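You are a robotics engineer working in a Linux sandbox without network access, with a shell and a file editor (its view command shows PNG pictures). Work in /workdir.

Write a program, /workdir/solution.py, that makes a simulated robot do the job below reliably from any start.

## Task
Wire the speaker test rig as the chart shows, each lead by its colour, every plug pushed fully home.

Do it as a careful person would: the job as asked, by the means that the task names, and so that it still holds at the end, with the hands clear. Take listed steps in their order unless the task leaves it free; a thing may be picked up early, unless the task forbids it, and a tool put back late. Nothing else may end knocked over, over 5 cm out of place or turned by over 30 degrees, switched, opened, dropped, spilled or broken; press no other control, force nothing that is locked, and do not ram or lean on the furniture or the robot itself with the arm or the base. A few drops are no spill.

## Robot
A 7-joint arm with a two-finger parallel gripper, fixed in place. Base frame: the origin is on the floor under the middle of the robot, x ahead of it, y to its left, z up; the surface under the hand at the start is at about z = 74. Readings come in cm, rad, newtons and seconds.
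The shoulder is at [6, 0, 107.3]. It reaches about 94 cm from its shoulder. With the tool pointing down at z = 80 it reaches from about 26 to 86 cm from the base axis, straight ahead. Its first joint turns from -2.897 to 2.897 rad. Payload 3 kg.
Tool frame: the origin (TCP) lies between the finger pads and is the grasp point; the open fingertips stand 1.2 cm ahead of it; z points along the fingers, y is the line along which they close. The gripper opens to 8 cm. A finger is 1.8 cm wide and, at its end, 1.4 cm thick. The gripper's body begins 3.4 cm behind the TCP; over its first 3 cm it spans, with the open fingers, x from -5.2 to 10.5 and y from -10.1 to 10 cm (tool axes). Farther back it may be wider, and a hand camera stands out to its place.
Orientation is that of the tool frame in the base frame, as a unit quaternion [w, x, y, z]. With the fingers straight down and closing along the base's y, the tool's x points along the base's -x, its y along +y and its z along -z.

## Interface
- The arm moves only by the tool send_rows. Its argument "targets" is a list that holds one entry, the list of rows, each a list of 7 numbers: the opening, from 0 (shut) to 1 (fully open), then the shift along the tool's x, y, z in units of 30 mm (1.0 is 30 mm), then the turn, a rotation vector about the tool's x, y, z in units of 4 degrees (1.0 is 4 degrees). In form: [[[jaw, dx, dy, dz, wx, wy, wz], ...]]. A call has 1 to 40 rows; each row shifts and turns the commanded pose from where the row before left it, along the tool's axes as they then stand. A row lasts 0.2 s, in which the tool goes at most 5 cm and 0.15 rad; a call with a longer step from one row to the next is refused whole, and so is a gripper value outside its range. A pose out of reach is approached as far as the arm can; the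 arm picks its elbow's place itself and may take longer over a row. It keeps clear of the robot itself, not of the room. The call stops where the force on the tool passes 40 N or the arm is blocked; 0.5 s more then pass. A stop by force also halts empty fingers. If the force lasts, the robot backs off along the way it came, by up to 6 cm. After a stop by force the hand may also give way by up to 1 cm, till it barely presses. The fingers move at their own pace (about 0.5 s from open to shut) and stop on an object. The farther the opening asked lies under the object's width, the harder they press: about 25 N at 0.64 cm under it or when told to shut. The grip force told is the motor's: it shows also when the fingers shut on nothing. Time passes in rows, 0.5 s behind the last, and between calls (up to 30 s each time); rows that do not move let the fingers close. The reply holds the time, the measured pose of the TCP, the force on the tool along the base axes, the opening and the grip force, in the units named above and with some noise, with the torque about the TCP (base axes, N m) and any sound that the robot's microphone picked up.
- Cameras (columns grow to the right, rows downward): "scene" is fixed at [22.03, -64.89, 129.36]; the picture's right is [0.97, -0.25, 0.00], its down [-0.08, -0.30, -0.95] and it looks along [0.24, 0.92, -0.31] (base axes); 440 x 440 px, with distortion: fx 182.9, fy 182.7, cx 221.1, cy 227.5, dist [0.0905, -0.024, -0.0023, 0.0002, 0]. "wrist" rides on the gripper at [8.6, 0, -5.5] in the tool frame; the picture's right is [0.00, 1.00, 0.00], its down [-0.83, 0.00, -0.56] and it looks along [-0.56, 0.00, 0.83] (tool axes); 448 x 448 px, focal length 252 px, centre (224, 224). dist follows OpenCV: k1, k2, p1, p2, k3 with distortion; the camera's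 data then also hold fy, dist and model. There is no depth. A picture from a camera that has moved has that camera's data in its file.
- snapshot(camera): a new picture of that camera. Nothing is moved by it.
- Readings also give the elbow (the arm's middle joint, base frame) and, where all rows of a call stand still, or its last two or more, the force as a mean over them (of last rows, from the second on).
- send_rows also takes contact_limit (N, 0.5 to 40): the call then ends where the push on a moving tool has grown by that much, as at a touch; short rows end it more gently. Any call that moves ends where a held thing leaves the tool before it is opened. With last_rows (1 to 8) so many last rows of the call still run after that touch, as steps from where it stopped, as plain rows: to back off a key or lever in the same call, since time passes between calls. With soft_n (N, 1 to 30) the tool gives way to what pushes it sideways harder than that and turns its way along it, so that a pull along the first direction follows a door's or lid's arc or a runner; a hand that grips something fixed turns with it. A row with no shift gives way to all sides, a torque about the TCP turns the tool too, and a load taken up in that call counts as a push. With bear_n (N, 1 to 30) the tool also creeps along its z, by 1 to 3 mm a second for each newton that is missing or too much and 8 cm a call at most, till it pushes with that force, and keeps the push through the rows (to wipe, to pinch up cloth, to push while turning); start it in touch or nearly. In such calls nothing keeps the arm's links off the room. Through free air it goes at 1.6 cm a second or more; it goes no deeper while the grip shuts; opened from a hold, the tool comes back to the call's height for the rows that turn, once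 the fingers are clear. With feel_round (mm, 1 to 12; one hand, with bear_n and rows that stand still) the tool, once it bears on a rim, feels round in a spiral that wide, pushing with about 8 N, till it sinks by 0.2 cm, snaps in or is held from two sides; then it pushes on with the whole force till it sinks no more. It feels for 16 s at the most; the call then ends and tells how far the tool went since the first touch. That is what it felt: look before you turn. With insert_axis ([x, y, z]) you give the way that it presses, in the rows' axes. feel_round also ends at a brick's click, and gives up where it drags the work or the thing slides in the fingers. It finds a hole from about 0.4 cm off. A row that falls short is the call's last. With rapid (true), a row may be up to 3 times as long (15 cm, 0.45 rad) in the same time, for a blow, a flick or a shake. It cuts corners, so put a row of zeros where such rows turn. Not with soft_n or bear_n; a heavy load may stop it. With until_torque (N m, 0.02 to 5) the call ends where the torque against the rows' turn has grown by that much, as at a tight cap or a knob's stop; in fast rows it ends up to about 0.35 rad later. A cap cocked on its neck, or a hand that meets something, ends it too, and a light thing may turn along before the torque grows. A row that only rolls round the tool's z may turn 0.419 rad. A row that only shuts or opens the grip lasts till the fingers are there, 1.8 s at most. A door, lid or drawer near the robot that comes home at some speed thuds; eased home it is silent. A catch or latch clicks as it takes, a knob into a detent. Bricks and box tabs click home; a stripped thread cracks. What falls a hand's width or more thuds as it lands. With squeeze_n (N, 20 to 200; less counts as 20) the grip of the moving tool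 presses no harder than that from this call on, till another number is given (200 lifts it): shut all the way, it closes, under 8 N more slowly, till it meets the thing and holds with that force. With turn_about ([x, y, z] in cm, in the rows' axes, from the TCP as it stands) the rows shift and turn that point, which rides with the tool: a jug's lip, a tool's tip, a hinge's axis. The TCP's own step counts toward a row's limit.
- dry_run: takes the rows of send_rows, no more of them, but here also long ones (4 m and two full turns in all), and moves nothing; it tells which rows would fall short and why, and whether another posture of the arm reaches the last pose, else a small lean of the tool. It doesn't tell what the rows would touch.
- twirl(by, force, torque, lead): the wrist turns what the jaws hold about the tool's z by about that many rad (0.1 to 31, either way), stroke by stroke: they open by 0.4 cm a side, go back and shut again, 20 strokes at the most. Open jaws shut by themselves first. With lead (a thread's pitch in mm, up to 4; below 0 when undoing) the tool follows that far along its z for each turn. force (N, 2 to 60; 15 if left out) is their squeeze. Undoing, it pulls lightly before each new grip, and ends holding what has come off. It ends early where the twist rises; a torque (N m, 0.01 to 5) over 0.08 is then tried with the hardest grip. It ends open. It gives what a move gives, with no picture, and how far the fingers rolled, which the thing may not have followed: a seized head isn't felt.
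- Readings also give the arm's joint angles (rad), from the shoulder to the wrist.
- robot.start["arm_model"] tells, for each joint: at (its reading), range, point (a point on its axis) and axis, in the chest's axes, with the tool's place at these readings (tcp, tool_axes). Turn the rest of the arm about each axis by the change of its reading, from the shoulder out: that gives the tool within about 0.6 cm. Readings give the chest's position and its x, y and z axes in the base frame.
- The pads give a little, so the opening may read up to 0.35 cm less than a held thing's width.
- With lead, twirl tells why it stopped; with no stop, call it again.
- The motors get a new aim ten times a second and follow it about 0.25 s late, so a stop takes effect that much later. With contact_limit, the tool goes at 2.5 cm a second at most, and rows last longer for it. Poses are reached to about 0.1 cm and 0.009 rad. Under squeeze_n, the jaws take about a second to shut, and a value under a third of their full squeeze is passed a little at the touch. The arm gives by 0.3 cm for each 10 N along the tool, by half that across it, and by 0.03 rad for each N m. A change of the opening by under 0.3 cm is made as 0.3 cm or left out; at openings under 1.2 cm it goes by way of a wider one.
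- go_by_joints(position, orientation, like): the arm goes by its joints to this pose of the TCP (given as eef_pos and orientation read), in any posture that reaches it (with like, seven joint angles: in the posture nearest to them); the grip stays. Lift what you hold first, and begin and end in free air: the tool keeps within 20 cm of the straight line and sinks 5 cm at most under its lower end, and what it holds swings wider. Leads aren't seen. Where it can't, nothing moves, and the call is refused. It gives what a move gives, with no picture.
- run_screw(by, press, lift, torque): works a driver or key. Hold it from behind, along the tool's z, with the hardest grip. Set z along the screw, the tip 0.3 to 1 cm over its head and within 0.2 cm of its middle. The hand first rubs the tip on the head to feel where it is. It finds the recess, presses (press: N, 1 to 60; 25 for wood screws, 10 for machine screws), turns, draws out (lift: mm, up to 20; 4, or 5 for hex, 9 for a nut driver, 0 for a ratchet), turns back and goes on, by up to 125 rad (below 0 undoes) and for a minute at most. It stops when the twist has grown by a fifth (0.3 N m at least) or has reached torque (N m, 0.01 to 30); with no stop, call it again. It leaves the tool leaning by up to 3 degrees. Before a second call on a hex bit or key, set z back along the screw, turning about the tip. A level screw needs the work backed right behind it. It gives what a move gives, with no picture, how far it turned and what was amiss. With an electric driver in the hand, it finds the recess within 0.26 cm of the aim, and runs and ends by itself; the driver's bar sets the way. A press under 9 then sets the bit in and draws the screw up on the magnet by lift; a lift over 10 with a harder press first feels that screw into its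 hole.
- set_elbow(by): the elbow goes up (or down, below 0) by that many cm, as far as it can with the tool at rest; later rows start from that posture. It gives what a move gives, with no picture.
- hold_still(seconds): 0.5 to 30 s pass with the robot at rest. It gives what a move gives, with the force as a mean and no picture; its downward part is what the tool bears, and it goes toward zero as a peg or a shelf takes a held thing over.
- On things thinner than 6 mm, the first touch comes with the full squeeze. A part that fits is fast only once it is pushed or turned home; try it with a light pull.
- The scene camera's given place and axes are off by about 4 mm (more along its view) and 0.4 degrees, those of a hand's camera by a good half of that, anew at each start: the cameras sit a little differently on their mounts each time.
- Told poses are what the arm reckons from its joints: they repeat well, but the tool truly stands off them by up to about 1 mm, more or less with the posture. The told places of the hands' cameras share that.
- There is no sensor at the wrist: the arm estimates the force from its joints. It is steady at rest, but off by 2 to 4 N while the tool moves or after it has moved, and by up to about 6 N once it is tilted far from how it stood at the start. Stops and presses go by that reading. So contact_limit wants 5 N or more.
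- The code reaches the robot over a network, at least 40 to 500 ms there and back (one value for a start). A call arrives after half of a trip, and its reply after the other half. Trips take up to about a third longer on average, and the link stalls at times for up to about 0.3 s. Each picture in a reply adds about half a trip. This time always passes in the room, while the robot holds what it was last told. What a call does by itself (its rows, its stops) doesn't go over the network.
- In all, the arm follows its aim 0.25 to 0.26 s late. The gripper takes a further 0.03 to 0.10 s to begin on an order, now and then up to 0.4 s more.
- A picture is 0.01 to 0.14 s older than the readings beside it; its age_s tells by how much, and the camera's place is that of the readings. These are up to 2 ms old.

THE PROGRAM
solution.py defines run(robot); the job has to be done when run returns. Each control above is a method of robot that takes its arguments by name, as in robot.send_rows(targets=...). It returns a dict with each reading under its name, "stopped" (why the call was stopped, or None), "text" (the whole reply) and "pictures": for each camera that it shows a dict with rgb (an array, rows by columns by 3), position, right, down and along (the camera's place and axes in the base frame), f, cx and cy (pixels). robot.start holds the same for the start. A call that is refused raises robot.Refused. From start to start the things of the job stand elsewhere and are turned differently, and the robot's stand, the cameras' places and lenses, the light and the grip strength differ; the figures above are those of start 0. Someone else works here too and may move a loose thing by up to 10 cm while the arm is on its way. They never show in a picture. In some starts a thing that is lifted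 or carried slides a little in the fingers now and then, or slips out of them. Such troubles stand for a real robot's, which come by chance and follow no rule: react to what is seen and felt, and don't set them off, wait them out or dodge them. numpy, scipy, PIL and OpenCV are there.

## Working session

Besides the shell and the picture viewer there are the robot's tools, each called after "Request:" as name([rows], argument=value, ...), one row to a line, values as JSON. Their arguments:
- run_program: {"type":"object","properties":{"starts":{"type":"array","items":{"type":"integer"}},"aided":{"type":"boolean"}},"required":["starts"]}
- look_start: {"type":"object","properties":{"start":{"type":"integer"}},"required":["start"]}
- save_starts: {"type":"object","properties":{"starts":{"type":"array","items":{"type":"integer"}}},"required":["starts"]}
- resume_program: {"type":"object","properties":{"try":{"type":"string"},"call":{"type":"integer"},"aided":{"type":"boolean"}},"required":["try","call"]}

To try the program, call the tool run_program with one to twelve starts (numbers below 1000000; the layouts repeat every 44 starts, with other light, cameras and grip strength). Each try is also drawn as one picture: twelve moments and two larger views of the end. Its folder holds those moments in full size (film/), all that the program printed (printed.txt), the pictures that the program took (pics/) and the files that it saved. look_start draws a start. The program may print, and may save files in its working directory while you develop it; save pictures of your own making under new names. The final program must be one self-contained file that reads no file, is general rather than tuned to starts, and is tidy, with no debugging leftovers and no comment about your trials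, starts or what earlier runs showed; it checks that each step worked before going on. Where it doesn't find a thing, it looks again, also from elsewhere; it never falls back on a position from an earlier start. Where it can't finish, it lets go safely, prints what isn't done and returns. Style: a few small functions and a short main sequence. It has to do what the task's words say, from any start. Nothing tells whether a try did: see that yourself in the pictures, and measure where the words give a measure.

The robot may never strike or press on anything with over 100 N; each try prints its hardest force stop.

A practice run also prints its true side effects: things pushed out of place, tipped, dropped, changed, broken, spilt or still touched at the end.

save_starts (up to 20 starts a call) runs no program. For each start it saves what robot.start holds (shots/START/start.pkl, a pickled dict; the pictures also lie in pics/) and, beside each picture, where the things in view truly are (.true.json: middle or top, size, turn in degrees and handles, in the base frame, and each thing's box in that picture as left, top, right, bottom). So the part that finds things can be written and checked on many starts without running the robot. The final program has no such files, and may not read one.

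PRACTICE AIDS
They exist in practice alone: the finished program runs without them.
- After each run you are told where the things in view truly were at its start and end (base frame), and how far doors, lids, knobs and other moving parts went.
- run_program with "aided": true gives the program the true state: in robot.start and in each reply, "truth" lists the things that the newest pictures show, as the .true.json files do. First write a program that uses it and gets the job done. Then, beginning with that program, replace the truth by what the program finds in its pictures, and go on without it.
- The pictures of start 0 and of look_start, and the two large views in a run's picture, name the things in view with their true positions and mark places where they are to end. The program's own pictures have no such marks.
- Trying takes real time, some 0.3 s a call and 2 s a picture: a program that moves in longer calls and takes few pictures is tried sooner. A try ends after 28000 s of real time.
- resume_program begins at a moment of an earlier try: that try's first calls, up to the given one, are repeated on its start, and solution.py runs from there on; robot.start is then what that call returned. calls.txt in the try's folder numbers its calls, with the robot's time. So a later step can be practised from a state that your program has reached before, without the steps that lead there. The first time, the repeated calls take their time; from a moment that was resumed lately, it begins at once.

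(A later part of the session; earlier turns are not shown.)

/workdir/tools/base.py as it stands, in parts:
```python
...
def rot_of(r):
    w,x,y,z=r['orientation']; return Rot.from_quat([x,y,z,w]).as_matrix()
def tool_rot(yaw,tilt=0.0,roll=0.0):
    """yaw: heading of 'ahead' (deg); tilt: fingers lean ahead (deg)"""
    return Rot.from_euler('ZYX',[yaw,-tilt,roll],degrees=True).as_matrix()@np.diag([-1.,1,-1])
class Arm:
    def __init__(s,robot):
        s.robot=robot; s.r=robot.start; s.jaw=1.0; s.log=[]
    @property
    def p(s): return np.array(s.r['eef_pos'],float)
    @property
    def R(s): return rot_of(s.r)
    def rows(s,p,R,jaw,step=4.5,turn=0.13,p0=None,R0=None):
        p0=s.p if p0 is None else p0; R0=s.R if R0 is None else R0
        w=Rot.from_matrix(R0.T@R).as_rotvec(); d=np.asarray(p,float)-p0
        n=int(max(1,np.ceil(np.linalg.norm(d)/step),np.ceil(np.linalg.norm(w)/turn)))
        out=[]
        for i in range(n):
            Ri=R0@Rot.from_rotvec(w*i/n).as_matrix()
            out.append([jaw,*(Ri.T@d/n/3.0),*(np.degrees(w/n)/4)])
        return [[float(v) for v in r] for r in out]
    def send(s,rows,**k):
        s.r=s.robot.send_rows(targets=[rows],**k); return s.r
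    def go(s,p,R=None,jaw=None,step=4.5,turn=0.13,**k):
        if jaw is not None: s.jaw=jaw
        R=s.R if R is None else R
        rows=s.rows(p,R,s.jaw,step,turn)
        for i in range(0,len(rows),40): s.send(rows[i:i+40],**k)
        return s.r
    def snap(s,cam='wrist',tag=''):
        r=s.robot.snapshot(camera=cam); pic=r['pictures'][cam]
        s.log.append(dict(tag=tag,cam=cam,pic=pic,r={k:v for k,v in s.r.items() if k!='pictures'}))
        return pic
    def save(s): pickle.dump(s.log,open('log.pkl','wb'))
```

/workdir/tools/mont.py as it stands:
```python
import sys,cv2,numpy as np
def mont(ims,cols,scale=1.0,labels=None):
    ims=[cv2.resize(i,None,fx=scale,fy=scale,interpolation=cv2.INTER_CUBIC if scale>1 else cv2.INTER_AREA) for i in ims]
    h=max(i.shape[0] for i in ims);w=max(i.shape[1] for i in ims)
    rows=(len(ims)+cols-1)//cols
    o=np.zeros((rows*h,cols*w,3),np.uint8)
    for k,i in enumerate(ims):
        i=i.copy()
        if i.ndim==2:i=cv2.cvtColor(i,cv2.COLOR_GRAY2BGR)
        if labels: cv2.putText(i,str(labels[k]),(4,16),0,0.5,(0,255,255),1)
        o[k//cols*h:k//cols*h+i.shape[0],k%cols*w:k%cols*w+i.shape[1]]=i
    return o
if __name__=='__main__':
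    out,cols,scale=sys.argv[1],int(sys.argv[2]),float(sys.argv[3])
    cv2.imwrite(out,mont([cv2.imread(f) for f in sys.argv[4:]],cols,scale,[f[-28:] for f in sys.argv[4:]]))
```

Request:
run_program(starts=[9])

```text
start 9: the program ran to its end; ended at 110 s after 58 calls; force stops 1, the hardest at 40 N; side effects: none; picture: runs/006_start9/film.png
truly, at the start (base frame, cm): white lead middle [42.2, -24.3, 74.3]; white plug middle [52.0, -15.9, 74.7], turned -65.0 degrees; white plug middle [54.9, -22.3, 74.7], turned -65.0 degrees; red lead middle [37.0, 0.1, 74.3]; red plug middle [49.8, 0.9, 74.7], turned -102.0 degrees; red plug middle [48.4, -5.9, 74.7], turned -102.0 degrees; blue lead middle [30.5, -47.1, 74.4]; blue plug middle [41.0, -39.5, 74.7], turned -70.0 degrees; blue plug middle [43.2, -46.2, 74.7], turned -68.0 degrees; yellow lead middle [40.6, -37.3, 74.3]; yellow plug middle [51.1, -29.8, 74.7], turned -70.0 degrees; yellow plug middle [53.4, -36.4, 74.7], turned -70.0 degrees; green lead middle [41.4, -48.1, 74.3]; green plug middle [52.1, -42.5, 74.7], turned -79.0 degrees; green plug middle [53.5, -49.3, 74.7], turned -79.0 degrees
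truly, at the end (base frame, cm): white lead middle [42.2, -24.3, 74.3]; white plug middle [52.0, -15.9, 74.7], turned -65.0 degrees; white plug middle [54.9, -22.3, 74.7], turned -65.0 degrees; red lead middle [37.0, 0.1, 74.3]; red plug middle [49.8, 0.9, 74.7], turned -102.0 degrees; red plug middle [48.4, -5.9, 74.7], turned -102.0 degrees; blue lead middle [30.5, -47.1, 74.4]; blue plug middle [41.0, -39.5, 74.7], turned -70.0 degrees; blue plug middle [43.2, -46.2, 74.7], turned -68.0 degrees; yellow lead middle [40.6, -37.3, 74.3]; yellow plug middle [51.1, -29.8, 74.7], turned -70.0 degrees; yellow plug middle [53.4, -36.4, 74.7], turned -70.0 degrees; green lead middle [41.4, -48.1, 74.3]; green plug middle [52.1, -42.5, 74.7], turned -79.0 degrees; green plug middle [53.5, -49.3, 74.7], turned -79.0 degrees; purple cloth middle [52.5, -84.0, 75.4], its own corners [[40.8, -78.9, 75.2], [43.0, -89.9, 74.1], [57.6, -93.8, 74.1], [61.4, -72.9, 74.1]], 34% lying open
1.06, 75.56] [0.088, -0.001, 0.996, -0.001] F [-0.3, 0.3, -0.1] 0.0 None
touch 10 75.6 [54.63, -11.02, 75.63] [0.089, -0.001, 0.996, -0.001] F [-0.8, 2.6, -1.0] 0.0 stopped in row 17: the force on the tool changed by as much as was asked; the commanded pose now lies on the row's line, as far along as the tool got
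['time_s: 41.3', 'eef_pos: [54.63, -11.02, 75.63]']
pre [50.08, -10.98, 78.83] [0.089, -0.003, 0.996, -0.001] F [1.1, 0.3, 0.2] 0.0 None
touch 10 78.8 [57.86, -11.01, 78.77] [0.087, 0.002, 0.996, 0.0] F [0.8, 0.8, -1.1] 0.0 stopped in row 29: the force on the tool passed its limit at 40 N (the readings are from after the stop); the commanded pose is now the measured one
['time_s: 50.7', 'eef_pos: [57.86, -11.01, 78.77]']
pre [50.02, -10.93, 75.66] [0.156, 0.002, 0.988, 0.002] F [-0.3, 2.0, -0.9] 0.0 None
touch 18 75.6 [55.44, -10.93, 75.64] [0.158, 0.002, 0.987, 0.001] F [-1.0, 0.0, -2.3] 0.0 stopped in row 21: the force on the tool changed by as much as was asked; the commanded pose now lies on the row's line, as far along as the tool got
['time_s: 58.6', 'eef_pos: [55.44, -10.93, 75.64]']
down 0 [49.98, -10.95, 75.22] [0.0, -0.002, 1.0, 0.002] F [0.3, 0.2, 1.4] 0.0 stopped in row 21: the force on the tool changed by as much as was asked; the commanded pose now lies on the row's line, as far along as the tool got
down 10 [49.89, -11.02, 75.34] [0.088, -0.002, 0.996, -0.001] F [0.3, 1.5, 0.0] 0.0 stopped in row 22: the force on the tool changed by as much as was asked; the commanded pose now lies on the row's line, as far along as the tool got
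down 20 [50.03, -11.03, 75.45] [0.171, 0.004, 0.985, 0.003] F [0.0, -0.2, -0.2] 0.0 stopped in row 21: the force on the tool changed by as much as was asked; the commanded pose now lies on the row's line, as far along as the tool got
down 25 [49.85, -10.99, 75.46] [0.218, 0.0, 0.976, 0.0] F [1.7, 1.4, -0.1] 0.0 stopped in row 19: the force on the tool changed by as much as was asked; the commanded pose now lies on the row's line, as far along as the tool got
down 30 [50.01, -10.96, 75.48] [0.257, 0.001, 0.966, 0.003] F [1.8, 0.5, -0.9] 0.0 stopped in row 19: the force on the tool changed by as much as was asked; the commanded pose now lies on the row's line, as far along as the tool got
top [61.06, -11.02, 83.74] [0.002, 0.001, 1.0, 0.0] F [-0.5, 1.2, 0.2] 0.0 stopped in row 20: the force on the tool changed by as much as was asked; the commanded pose now lies on the row's line, as far along as the tool got
```

```bash
cd /workdir; cut -c1-170 runs/006_start9/printed.txt | head -16; python3 - <<'E'
import pickle,cv2,sys
sys.path.insert(0,'tools')
from mont import mont
L=pickle.load(open('runs/006_start9/log.pkl','rb'))
cv2.imwrite('v/a.png',mont([l['pic']['rgb'][::(1 if l['cam']=='scene' else -1),::(1 if l['cam']=='scene' else -1),::-1] for l in L],2,1.8,list(range(9))))
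E
```

```text
zero [47.88, -10.83, 94.85] [-0.001, -0.001, 1.0, 0.001] F [-0.8, 1.0, 0.6] 0.0 None
zero [47.89, -10.83, 94.86] [-0.001, -0.001, 1.0, 0.001] F [-0.9, 0.8, 0.7] 0.0 None
zero [47.89, -10.83, 94.85] [-0.001, -0.001, 1.0, 0.001] F [-0.9, 0.7, 0.7] 0.0 None
pre [49.96, -10.94, 75.62] [-0.001, -0.001, 1.0, -0.002] F [-1.1, -0.3, 0.6] 0.0 None
touch 0 75.6 [53.76, -11.01, 75.59] [0.001, -0.001, 1.0, -0.002] F [-3.1, 0.9, -1.0] 0.0 stopped in row 15: the force on the tool changed by as much as was asked; the com
['time_s: 15.9', 'eef_pos: [53.76, -11.01, 75.59]']
pre [50.06, -10.99, 78.84] [0.002, -0.003, 1.0, -0.002] F [-0.7, -0.1, 0.7] 0.0 None
touch 0 78.8 [57.27, -10.99, 78.81] [0.0, 0.0, 1.0, 0.001] F [-0.7, -0.5, -1.1] 0.0 stopped in row 26: the force on the tool changed by as much as was asked; the commande
['time_s: 24.8', 'eef_pos: [57.27, -10.99, 78.81]']
pre [50.08, -10.96, 79.62] [0.0, 0.0, 1.0, 0.002] F [0.0, -0.3, 0.8] 0.0 None
touch 0 79.6 [57.92, -11.0, 79.59] [0.0, 0.0, 1.0, 0.002] F [-2.4, 0.3, 0.0] 0.0 stopped in row 28: the force on the tool changed by as much as was asked; the commanded p
['time_s: 33.9', 'eef_pos: [57.92, -11.0, 79.59]']
pre [50.04, -11.06, 75.56] [0.088, -0.001, 0.996, -0.001] F [-0.3, 0.3, -0.1] 0.0 None
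touch 10 75.6 [54.63, -11.02, 75.63] [0.089, -0.001, 0.996, -0.001] F [-0.8, 2.6, -1.0] 0.0 stopped in row 17: the force on the tool changed by as much as was asked; the 
['time_s: 41.3', 'eef_pos: [54.63, -11.02, 75.63]']
pre [50.08, -10.98, 78.83] [0.089, -0.003, 0.996, -0.001] F [1.1, 0.3, 0.2] 0.0 None
```

View /workdir/v/a.png

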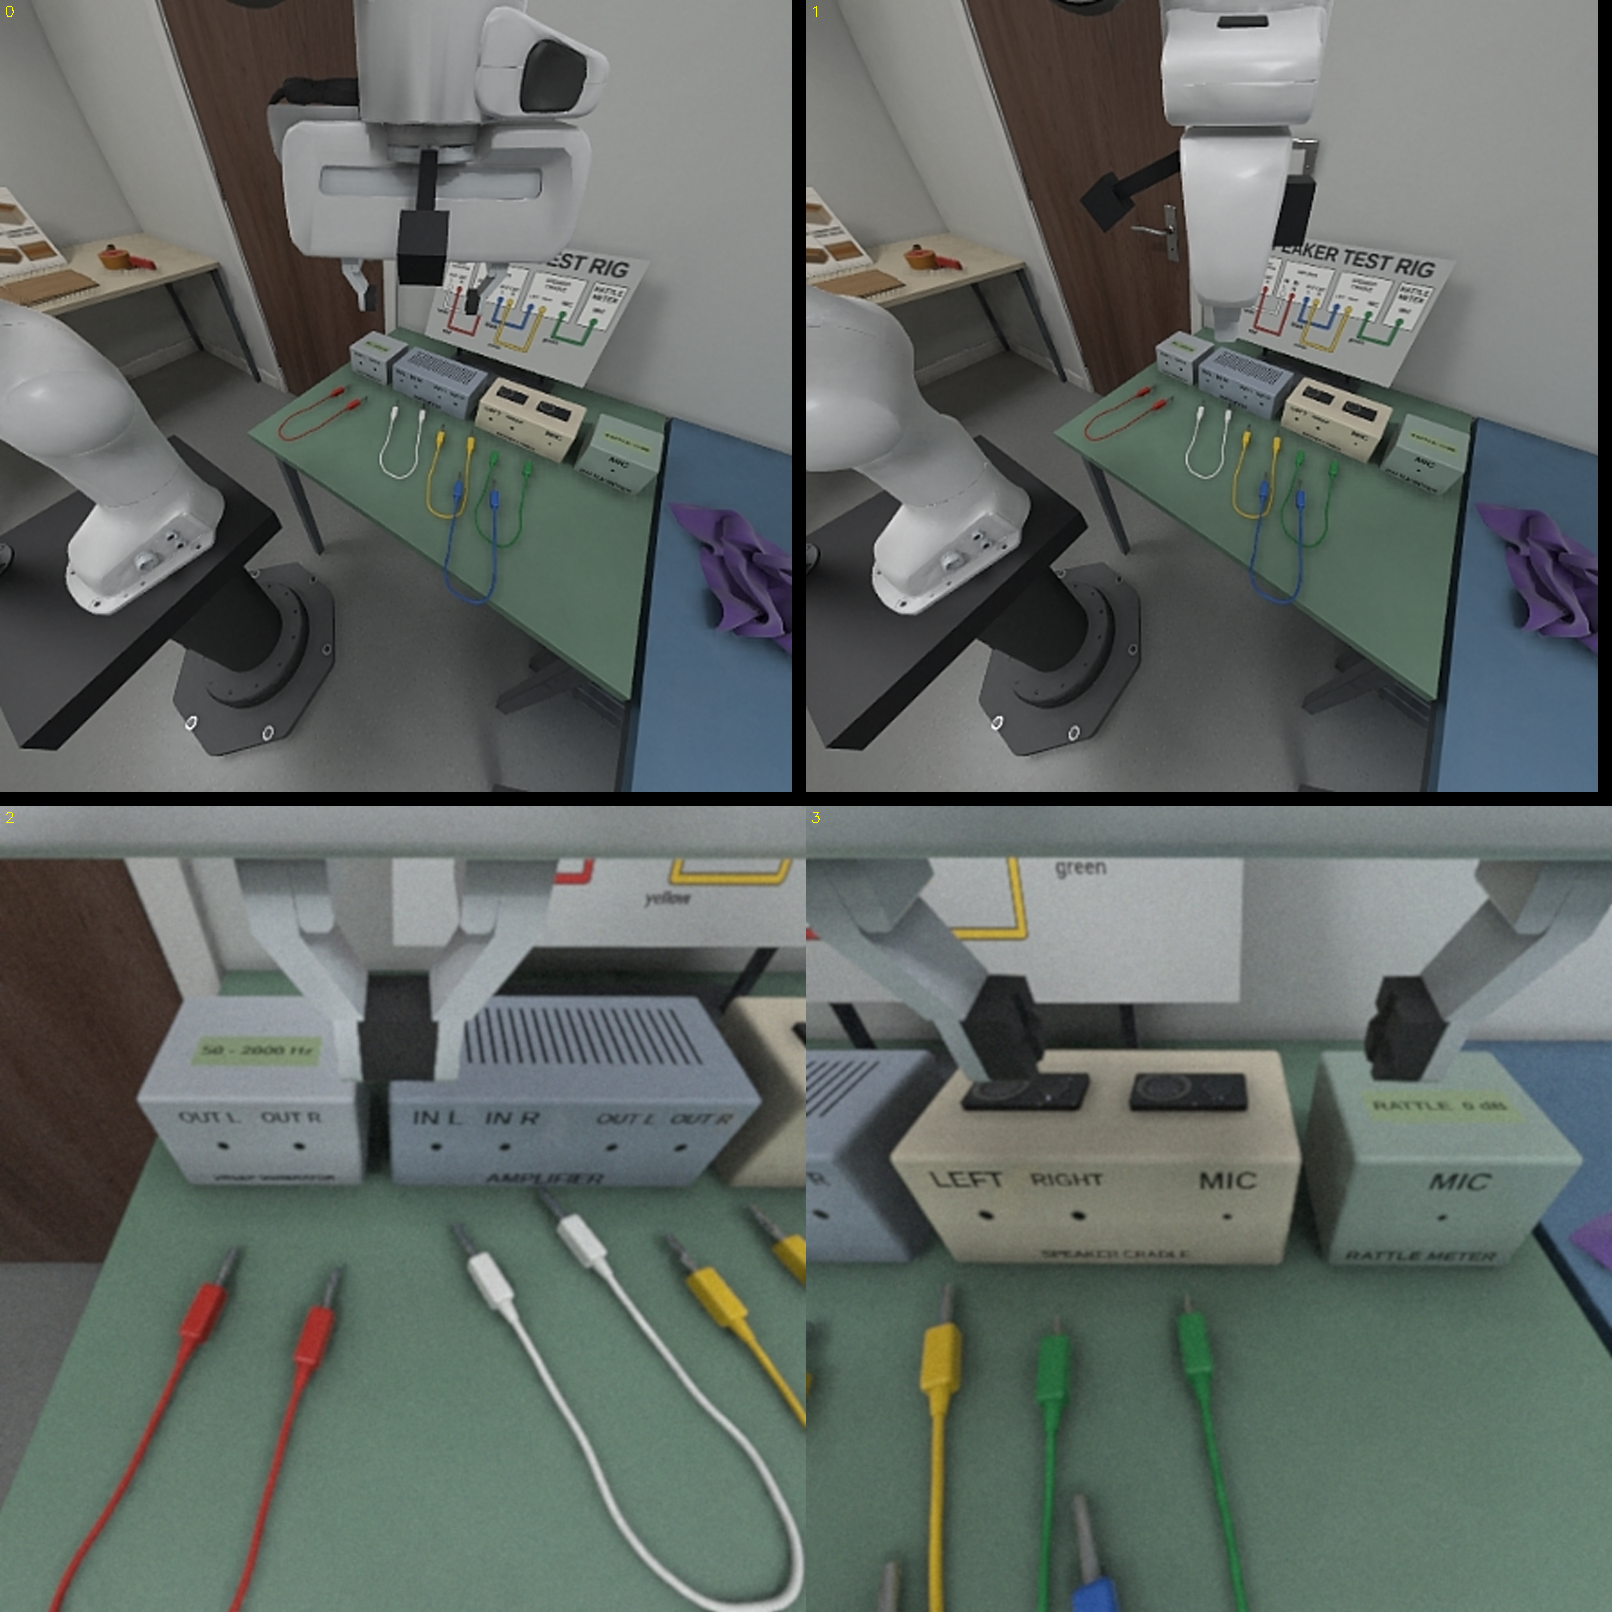

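```bash
cd /workdir; cat tools/base.py > solution.py; cat >> solution.py <<'E'
def show(t,r): print(t,r['eef_pos'],r['orientation'],'F',r['contact_force'],r['opening'],r['grasp_force'],(r['stopped'] or '')[:70],[l for l in r['text'].split('\n') if 'sound' in l or 'click' in l])
def plugs(r,c): return [t for t in r['truth']['things'] if t['name']==c+' plug'] if isinstance(r['truth'],dict) else [t for t in r['truth'] if t['name']==c+' plug']
def run(robot):
    a=Arm(robot)
    print(str(robot.start['truth'])[:300])
    a.go((28,-36,118),tool_rot(-60,0));a.go((28,-36,118),tool_rot(-120,0)); a.snap('scene')
    a.go((40,-20,105),tool_rot(0,0))
    for k,(sy,tilt) in enumerate([(-3.82,15),(-17.34,15)]):
        a.go((48,-4,92),tool_rot(0,0),jaw=1); r=robot.snapshot(camera='wrist'); a.snap()
        P=[p for p in plugs(r,'red') if p['centre'][2]<76]; print(plugs(r,'red'))
        p=max(P,key=lambda t:t['centre'][1]); h=p['yaw']+90; d=np.array([np.cos(np.radians(h)),np.sin(np.radians(h)),0])
        g=np.array(p['centre'])-0.8*d; g[2]=75.55; R=tool_rot(h,tilt)
        a.go(g+[0,0,4],R,jaw=0.4); a.snap()
        show('down',a.go(g,R,step=1)); a.snap()
        a.jaw=0; show('shut',a.send([[0,0,0,0,0,0,0]]*2)); a.snap()
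        show('lift',a.go(g+[0,0,4],R,step=1)); a.snap()
        R=tool_rot(0,tilt)
        pre=np.array([59-4.6-1.5,sy,79.05])
        a.go(pre,R,step=1.5); show('pre',a.go(pre,R)); a.snap()
        for i in range(16):
            r=a.go(pre+[1.0+0.25*(i+1),0,0],R,step=0.15); show('in',r)
            if abs(r['contact_force'][0])>25: break
        a.snap()
        show('open',a.go(a.p,R,jaw=0.35)); a.snap()
        a.go(a.p+[-1,0,6],R); a.snap()
    a.go((55,-10,92),tool_rot(0,0),jaw=1); r=robot.snapshot(camera='wrist'); print(plugs(r,'red')); a.snap()
    a.save()
E
```

```text
(no output)
```

Request:
run_program(starts=[9], aided=true)

```text
start 9: the program ran to its end; ended at 61 s after 60 calls; force stops 2, the hardest at 42 N; side effects: none; picture: runs/007_start9/film.png
truly, at the start (base frame, cm): white lead middle [42.2, -24.3, 74.3]; white plug middle [52.0, -15.9, 74.7], turned -65.0 degrees; white plug middle [54.9, -22.3, 74.7], turned -65.0 degrees; red lead middle [37.0, 0.1, 74.3]; red plug middle [49.8, 0.9, 74.7], turned -102.0 degrees; red plug middle [48.4, -5.9, 74.7], turned -102.0 degrees; blue lead middle [30.5, -47.1, 74.4]; blue plug middle [41.0, -39.5, 74.7], turned -70.0 degrees; blue plug middle [43.2, -46.2, 74.7], turned -68.0 degrees; yellow lead middle [40.6, -37.3, 74.3]; yellow plug middle [51.1, -29.8, 74.7], turned -70.0 degrees; yellow plug middle [53.4, -36.4, 74.7], turned -70.0 degrees; green lead middle [41.4, -48.1, 74.3]; green plug middle [52.1, -42.5, 74.7], turned -79.0 degrees; green plug middle [53.5, -49.3, 74.7], turned -79.0 degrees
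truly, at the end (base frame, cm): white lead middle [42.2, -24.3, 74.3]; white plug middle [52.0, -15.9, 74.7], turned -65.0 degrees; white plug middle [55.0, -22.3, 74.7], turned -65.0 degrees; red lead middle [44.1, -9.1, 75.6]; red plug middle [56.5, -4.0, 78.4], turned -91.0 degrees; red plug middle [54.9, -18.9, 74.9], turned -117.0 degrees; blue lead middle [30.5, -47.1, 74.4]; blue plug middle [41.0, -39.5, 74.7], turned -70.0 degrees; blue plug middle [43.2, -46.2, 74.7], turned -68.0 degrees; yellow lead middle [40.6, -37.3, 74.3]; yellow plug middle [51.1, -29.8, 74.7], turned -70.0 degrees; yellow plug middle [53.4, -36.4, 74.7], turned -70.0 degrees; green lead middle [41.4, -48.1, 74.3]; green plug middle [52.1, -42.5, 74.7], turned -79.0 degrees; green plug middle [53.5, -49.3, 74.7], turned -79.0 degrees
7] [0.131, 0.0, 0.991, -0.001] F [-1.5, 1.0, 0.3] 1.33 32.5  []
in [54.45, -3.88, 79.05] [0.128, 0.0, 0.992, 0.003] F [-2.2, 1.1, -1.3] 1.33 31.6  []
in [54.44, -3.83, 79.06] [0.131, 0.002, 0.991, -0.001] F [-6.4, -1.0, 1.3] 1.33 31.8  []
in [54.49, -3.89, 79.09] [0.13, 0.002, 0.992, 0.0] F [-17.5, -1.2, 5.0] 1.33 31.6  []
in [55.47, -3.91, 79.09] [0.13, 0.004, 0.991, -0.001] F [-12.0, -3.5, 4.5] 1.33 31.5  []
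in [55.49, -3.93, 79.09] [0.13, 0.0, 0.992, -0.002] F [-10.5, -5.4, 4.0] 1.33 31.3  []
in [55.51, -3.95, 79.06] [0.134, -0.001, 0.991, 0.0] F [-11.9, -6.5, 6.5] 1.33 32.5  []
in [55.64, -3.94, 79.06] [0.128, 0.002, 0.992, 0.001] F [-19.7, -7.9, 6.9] 1.33 31.8  []
in [55.77, -3.93, 79.07] [0.126, 0.002, 0.992, -0.001] F [-32.4, -11.8, 10.1] 1.33 31.8  []
open [56.73, -3.27, 78.89] [0.135, -0.01, 0.991, 0.004] F [1.2, 0.0, -0.7] 2.82 0.1  []
[{'name': 'red plug', 'centre': [56.5, -3.9, 78.5], 'size': [1.4, 1.4, 7.6], 'yaw': -91.0, 'tilt': 91, 'foot_top_z': [77.7, 79.2]}, {'name': 'red plug', 'centre': [48.6, -6.1, 74.7], 'size': [1.4, 1.4, 7.6], 'yaw': -89.0, 'tilt': 90, 'foot_top_z': [74.0, 75.4]}]
down [47.76, -6.07, 75.55] [0.13, -0.008, 0.991, 0.002] F [1.0, 1.2, 1.0] 3.2 0.1  []
shut [47.74, -6.07, 75.55] [0.13, -0.007, 0.992, 0.002] F [1.0, 1.3, 1.1] 1.33 31.3  []
lift [47.79, -6.1, 79.6] [0.131, -0.011, 0.991, 0.002] F [0.6, 2.1, -2.5] 1.33 31.8  []
pre [53.17, -17.5, 79.24] [0.135, 0.002, 0.991, -0.004] F [-0.8, 0.6, 1.6] 1.33 31.6  []
in [53.75, -17.41, 79.09] [0.127, 0.003, 0.992, 0.001] F [-10.8, -2.3, 3.9] 1.33 32.1  []
in [53.84, -17.4, 78.98] [0.126, 0.003, 0.992, -0.001] F [-23.2, -2.3, 8.1] 1.33 32.0  []
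in [54.23, -17.49, 79.03] [0.124, 0.001, 0.992, 0.002] F [4.9, -1.2, 1.5] 1.33 32.0 stopped in row 6: the force on the tool passed its limit at 40 N (the  []
in [54.23, -17.47, 79.0] [0.127, 0.004, 0.992, 0.001] F [-13.1, -2.3, 4.1] 1.33 31.7  []
in [54.26, -17.46, 78.99] [0.122, 0.002, 0.993, 0.001] F [-2.0, 0.4, 3.7] 1.33 31.8 stopped in row 7: the force on the tool passed its limit at 42 N (the  []
in [54.28, -17.45, 78.93] [0.124, 0.004, 0.992, 0.003] F [-33.6, 0.4, 8.4] 1.33 32.2  []
open [55.44, -17.21, 78.9] [0.138, -0.004, 0.99, -0.002] F [0.1, 1.9, -0.8] 2.82 0.0  []
[{'name': 'red plug', 'centre': [56.5, -4.0, 78.4], 'size': [1.4, 1.4, 7.6], 'yaw': -91.0, 'tilt': 91, 'foot_top_z': [77.6, 79.2]}, {'name': 'red plug', 'centre': [54.9, -18.9, 74.9], 'size': [1.4, 1.4, 7.6], 'yaw': -117.0, 'tilt': 80, 'foot_top_z': [73.5, 76.3]}]
```

```bash
cd /workdir; cut -c1-170 runs/007_start9/printed.txt | head -16; python3 - <<'E'
import pickle,cv2,sys
sys.path.insert(0,'tools')
from mont import mont
L=pickle.load(open('runs/007_start9/log.pkl','rb'))
cv2.imwrite('v/a.png',mont([l['pic']['rgb'][::(1 if l['cam']=='scene' else -1),::(1 if l['cam']=='scene' else -1),::-1] for l in L[:12]],4,1.1,list(range(19))))
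E
```

```text
[{'name': 'white lead', 'centre': [42.2, -24.3, 74.3], 'corners': [[35.8, -24.3, 74.2], [37.6, -29.4, 74.2], [51.7, -23.8, 74.7], [48.7, -17.4, 74.7]], 'top_z': 74.7}, {'
[{'name': 'red plug', 'centre': [49.8, 0.9, 74.7], 'size': [1.4, 1.4, 7.6], 'yaw': -102.0, 'tilt': 90, 'foot_top_z': [74.0, 75.4]}, {'name': 'red plug', 'centre': [48.4, 
down [49.06, 1.05, 75.5] [0.131, 0.104, 0.986, -0.012] F [0.2, 0.5, 1.0] 3.2 0.1  []
shut [49.06, 1.05, 75.51] [0.131, 0.104, 0.986, -0.012] F [0.1, 0.5, 1.0] 1.33 31.6  []
lift [48.95, 1.07, 79.57] [0.129, 0.104, 0.986, -0.014] F [1.0, 0.4, -2.6] 1.33 31.5  []
pre [52.87, -3.88, 79.08] [0.131, 0.0, 0.991, -0.001] F [1.2, 1.3, -1.7] 1.33 31.8  []
in [54.15, -3.71, 79.07] [0.131, 0.0, 0.991, -0.001] F [-1.5, 1.0, 0.3] 1.33 32.5  []
in [54.45, -3.88, 79.05] [0.128, 0.0, 0.992, 0.003] F [-2.2, 1.1, -1.3] 1.33 31.6  []
in [54.44, -3.83, 79.06] [0.131, 0.002, 0.991, -0.001] F [-6.4, -1.0, 1.3] 1.33 31.8  []
in [54.49, -3.89, 79.09] [0.13, 0.002, 0.992, 0.0] F [-17.5, -1.2, 5.0] 1.33 31.6  []
in [55.47, -3.91, 79.09] [0.13, 0.004, 0.991, -0.001] F [-12.0, -3.5, 4.5] 1.33 31.5  []
in [55.49, -3.93, 79.09] [0.13, 0.0, 0.992, -0.002] F [-10.5, -5.4, 4.0] 1.33 31.3  []
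in [55.51, -3.95, 79.06] [0.134, -0.001, 0.991, 0.0] F [-11.9, -6.5, 6.5] 1.33 32.5  []
in [55.64, -3.94, 79.06] [0.128, 0.002, 0.992, 0.001] F [-19.7, -7.9, 6.9] 1.33 31.8  []
in [55.77, -3.93, 79.07] [0.126, 0.002, 0.992, -0.001] F [-32.4, -11.8, 10.1] 1.33 31.8  []
open [56.73, -3.27, 78.89] [0.135, -0.01, 0.991, 0.004] F [1.2, 0.0, -0.7] 2.82 0.1  []
```

View /workdir/v/a.png

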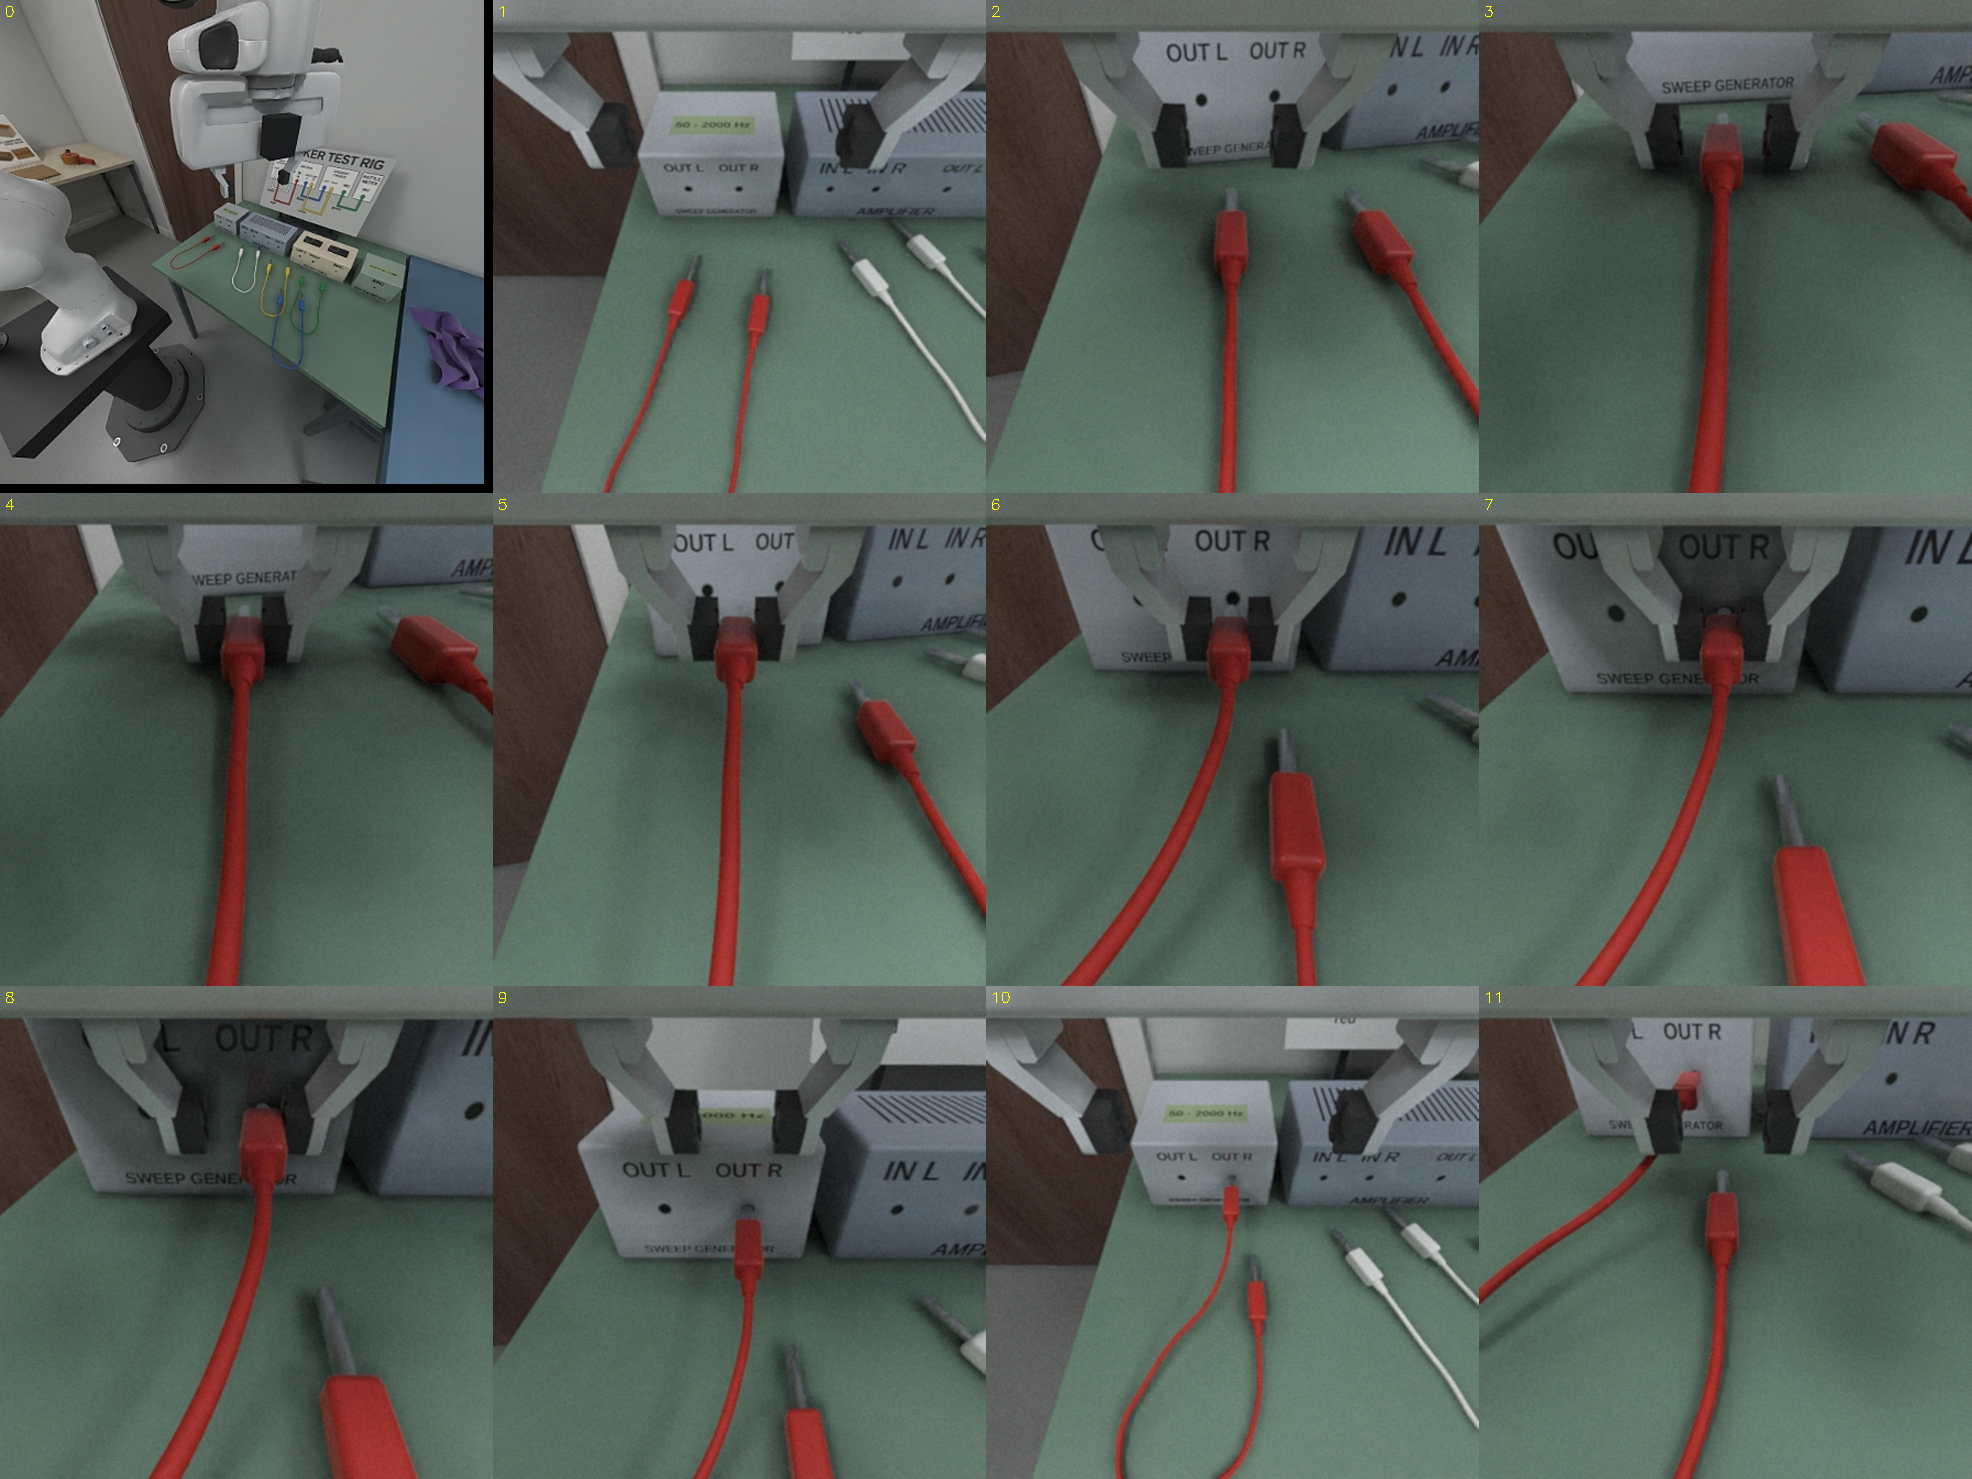

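```bash
cd /workdir; python3 - <<'E'
import pickle,cv2,sys,json
sys.path.insert(0,'tools')
from mont import mont
L=pickle.load(open('runs/007_start9/log.pkl','rb'))
cv2.imwrite('v/a.png',mont([L[i]['pic']['rgb'][::-1,::-1,::-1][40:220,134:314] for i in [3,4,5,6,7,12,13,14,15,16,17,18]],4,2.6,[3,4,5,6,7,12,13,14,15,16,17,18]))
import collections
z=collections.Counter()
for s in range(48):
  for t in json.load(open(f'shots/{s}/pics/000_wrist.true.json'))['things']:
    if 'plug' in t['name']: z[(t['centre'][2],t['tilt'],tuple(t['size']))]+=1
print(sorted(z.items()))
E
```

```text
[((74.7, 88, (1.4, 1.4, 7.6)), 2), ((74.7, 89, (1.4, 1.4, 7.6)), 15), ((74.7, 90, (1.4, 1.4, 6.0)), 90), ((74.7, 90, (1.4, 1.4, 7.6)), 349), ((74.7, 91, (1.4, 1.4, 7.6)), 1)]
```

View /workdir/v/a.png

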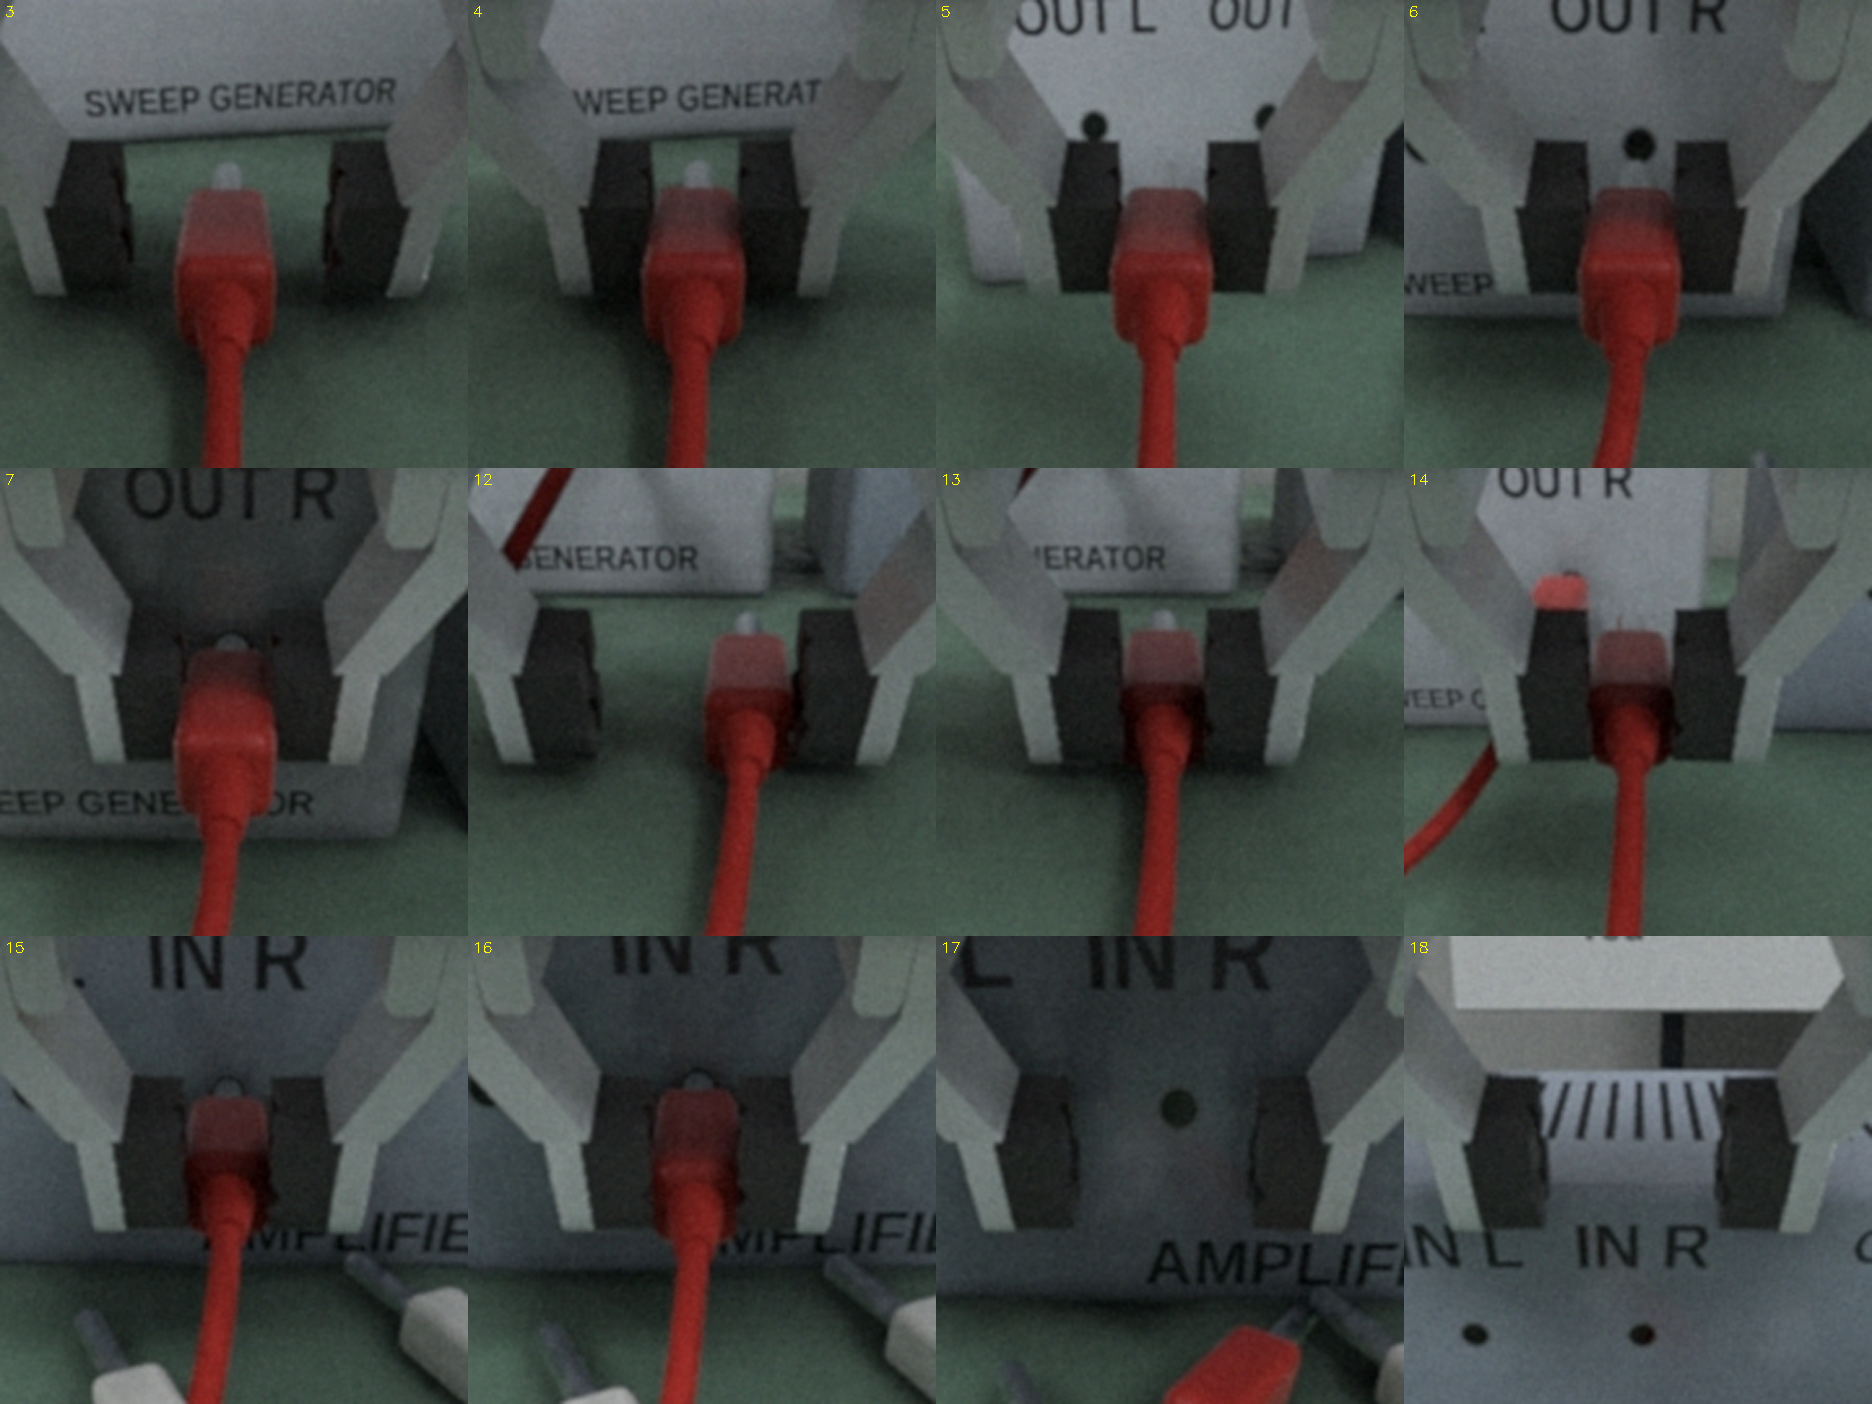

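```bash
cd /workdir; python3 - <<'E'
s=open('tools/base.py').read()
s=s[:s.index('class Arm')]+'''class Arm:
    def __init__(s,robot):
        s.robot=robot; s.r=robot.start; s.jaw=1.0; s.log=[]; s.sync()
    def sync(s): s.cp=s.p; s.cR=s.R
    @property
    def p(s): return np.array(s.r['eef_pos'],float)
    @property
    def R(s): return rot_of(s.r)
    def rows(s,p,R,jaw,step=4.5,turn=0.13):
        p0=s.cp; R0=s.cR
        w=Rot.from_matrix(R0.T@R).as_rotvec(); d=np.asarray(p,float)-p0
        n=int(max(1,np.ceil(np.linalg.norm(d)/step),np.ceil(np.linalg.norm(w)/turn)))
        out=[]
        for i in range(n):
            Ri=R0@Rot.from_rotvec(w*i/n).as_matrix()
            out.append([jaw,*(Ri.T@d/n/3.0),*(np.degrees(w/n)/4)])
        s.cp=np.array(p,float); s.cR=R
        return [[float(v) for v in r] for r in out]
    def send(s,rows,**k):
        s.r=s.robot.send_rows(targets=[rows],**k)
        if s.r['stopped'] or 'bear_n' in k or 'soft_n' in k: s.sync()
        return s.r
    def go(s,p=None,R=None,jaw=None,step=4.5,turn=0.13,**k):
        if jaw is not None: s.jaw=jaw
        R=s.cR if R is None else R
        p=s.cp if p is None else p
        rows=s.rows(p,R,s.jaw,step,turn)
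        for i in range(0,len(rows),40):
            if s.send(rows[i:i+40],**k)['stopped']: break
        return s.r
    def still(s,n=2,**k): return s.send([[s.jaw,0,0,0,0,0,0]]*n,**k)
    def snap(s,cam='wrist',tag=''):
        r=s.robot.snapshot(camera=cam); pic=r['pictures'][cam]
        s.truth=r.get('truth')
        s.log.append(dict(tag=tag,cam=cam,pic=pic,truth=s.truth,r={k:v for k,v in s.r.items() if k!='pictures'}))
        return pic
    def save(s): pickle.dump(s.log,open('log.pkl','wb'))
KNOWN=('time_s','eef_pos','orientation','contact_force','wrist_torque','opening','grasp_force','joint','elbow','chest')
def show(t,r): print(t,r['time_s'],r['eef_pos'],r['orientation'],'F',r['contact_force'],'T',r['wrist_torque'],r['opening'],r['grasp_force'],[l for l in r['text'].split('\\n') if not l.startswith(KNOWN)])
def plugs(truth,c): return [t for t in truth if t['name']==c+' plug']
def brief(P): return [(t['centre'],t['yaw'],t['tilt']) for t in P]
'''
open('tools/base.py','w').write(s)
E
cat tools/base.py > solution.py; cat >> solution.py <<'E'
def run(robot):
    a=Arm(robot); tilt=15
    a.go((48,-4,92),tool_rot(0,0),jaw=1); a.snap()
    p=max(plugs(a.truth,'red'),key=lambda t:t['centre'][1]); h=p['yaw']+90; d=np.array([np.cos(np.radians(h)),np.sin(np.radians(h)),0])
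    g=np.array(p['centre'])-1.0*d; g[2]=75.55; R=tool_rot(h,tilt)
    a.go(g+[0,0,4],R,jaw=0.4)
    show('down',a.go(g,R,step=1))
    a.jaw=0; show('shut',a.still()); dz=a.p[2]-74.7
    a.go(g+[0,0,4],R,step=1)
    R=tool_rot(0,tilt)
    pre=np.array([59-4.8-0.5,-3.9,78.5+dz])
    show('pre',a.go(pre,R,step=1.5)); a.snap(); print(brief(plugs(a.truth,'red')))
    for i in range(24):
        a.go(pre+[0.2*(i+1),0,0],R); r=a.still(3); show('in %.2f'%a.cp[0],r)
        if abs(r['contact_force'][0])>28: break
    a.snap(); print(brief(plugs(a.truth,'red')))
    for i in range(8):
        a.go(a.cp-[0.3,0,0],R); show('out %.2f'%a.cp[0],a.still(3))
    a.go(pre,step=0.3); a.snap(); print(brief(plugs(a.truth,'red')))
    for off in [(0.1,0),(0.2,0),(0,0.1),(0,-0.1),(0,0.2),(0.3,0)]:
        q=pre+[0,*off]; show('pre',a.go(q,R))
        show(f'off {off}',a.go(q+[2,0,0],step=0.2,contact_limit=8))
        a.go(q,R,step=0.5)
    a.snap(); print(brief(plugs(a.truth,'red')))
    ax=[float(v) for v in R.T@[1,0,0]]
    for off in [(0,0),(0.3,0),(0,0.3),(0,-0.3)]:
        q=pre+[0.3,*off]; show('pre',a.go(q,R))
        show(f'feel {off}',a.still(3,bear_n=20,feel_round=5,insert_axis=ax))
        a.snap(); print(brief(plugs(a.truth,'red')))
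        a.go(a.cp-[3.6,0,0],R,step=0.4); a.snap(); print(brief(plugs(a.truth,'red')))
    a.save()
E
```

```text
(no output)
```

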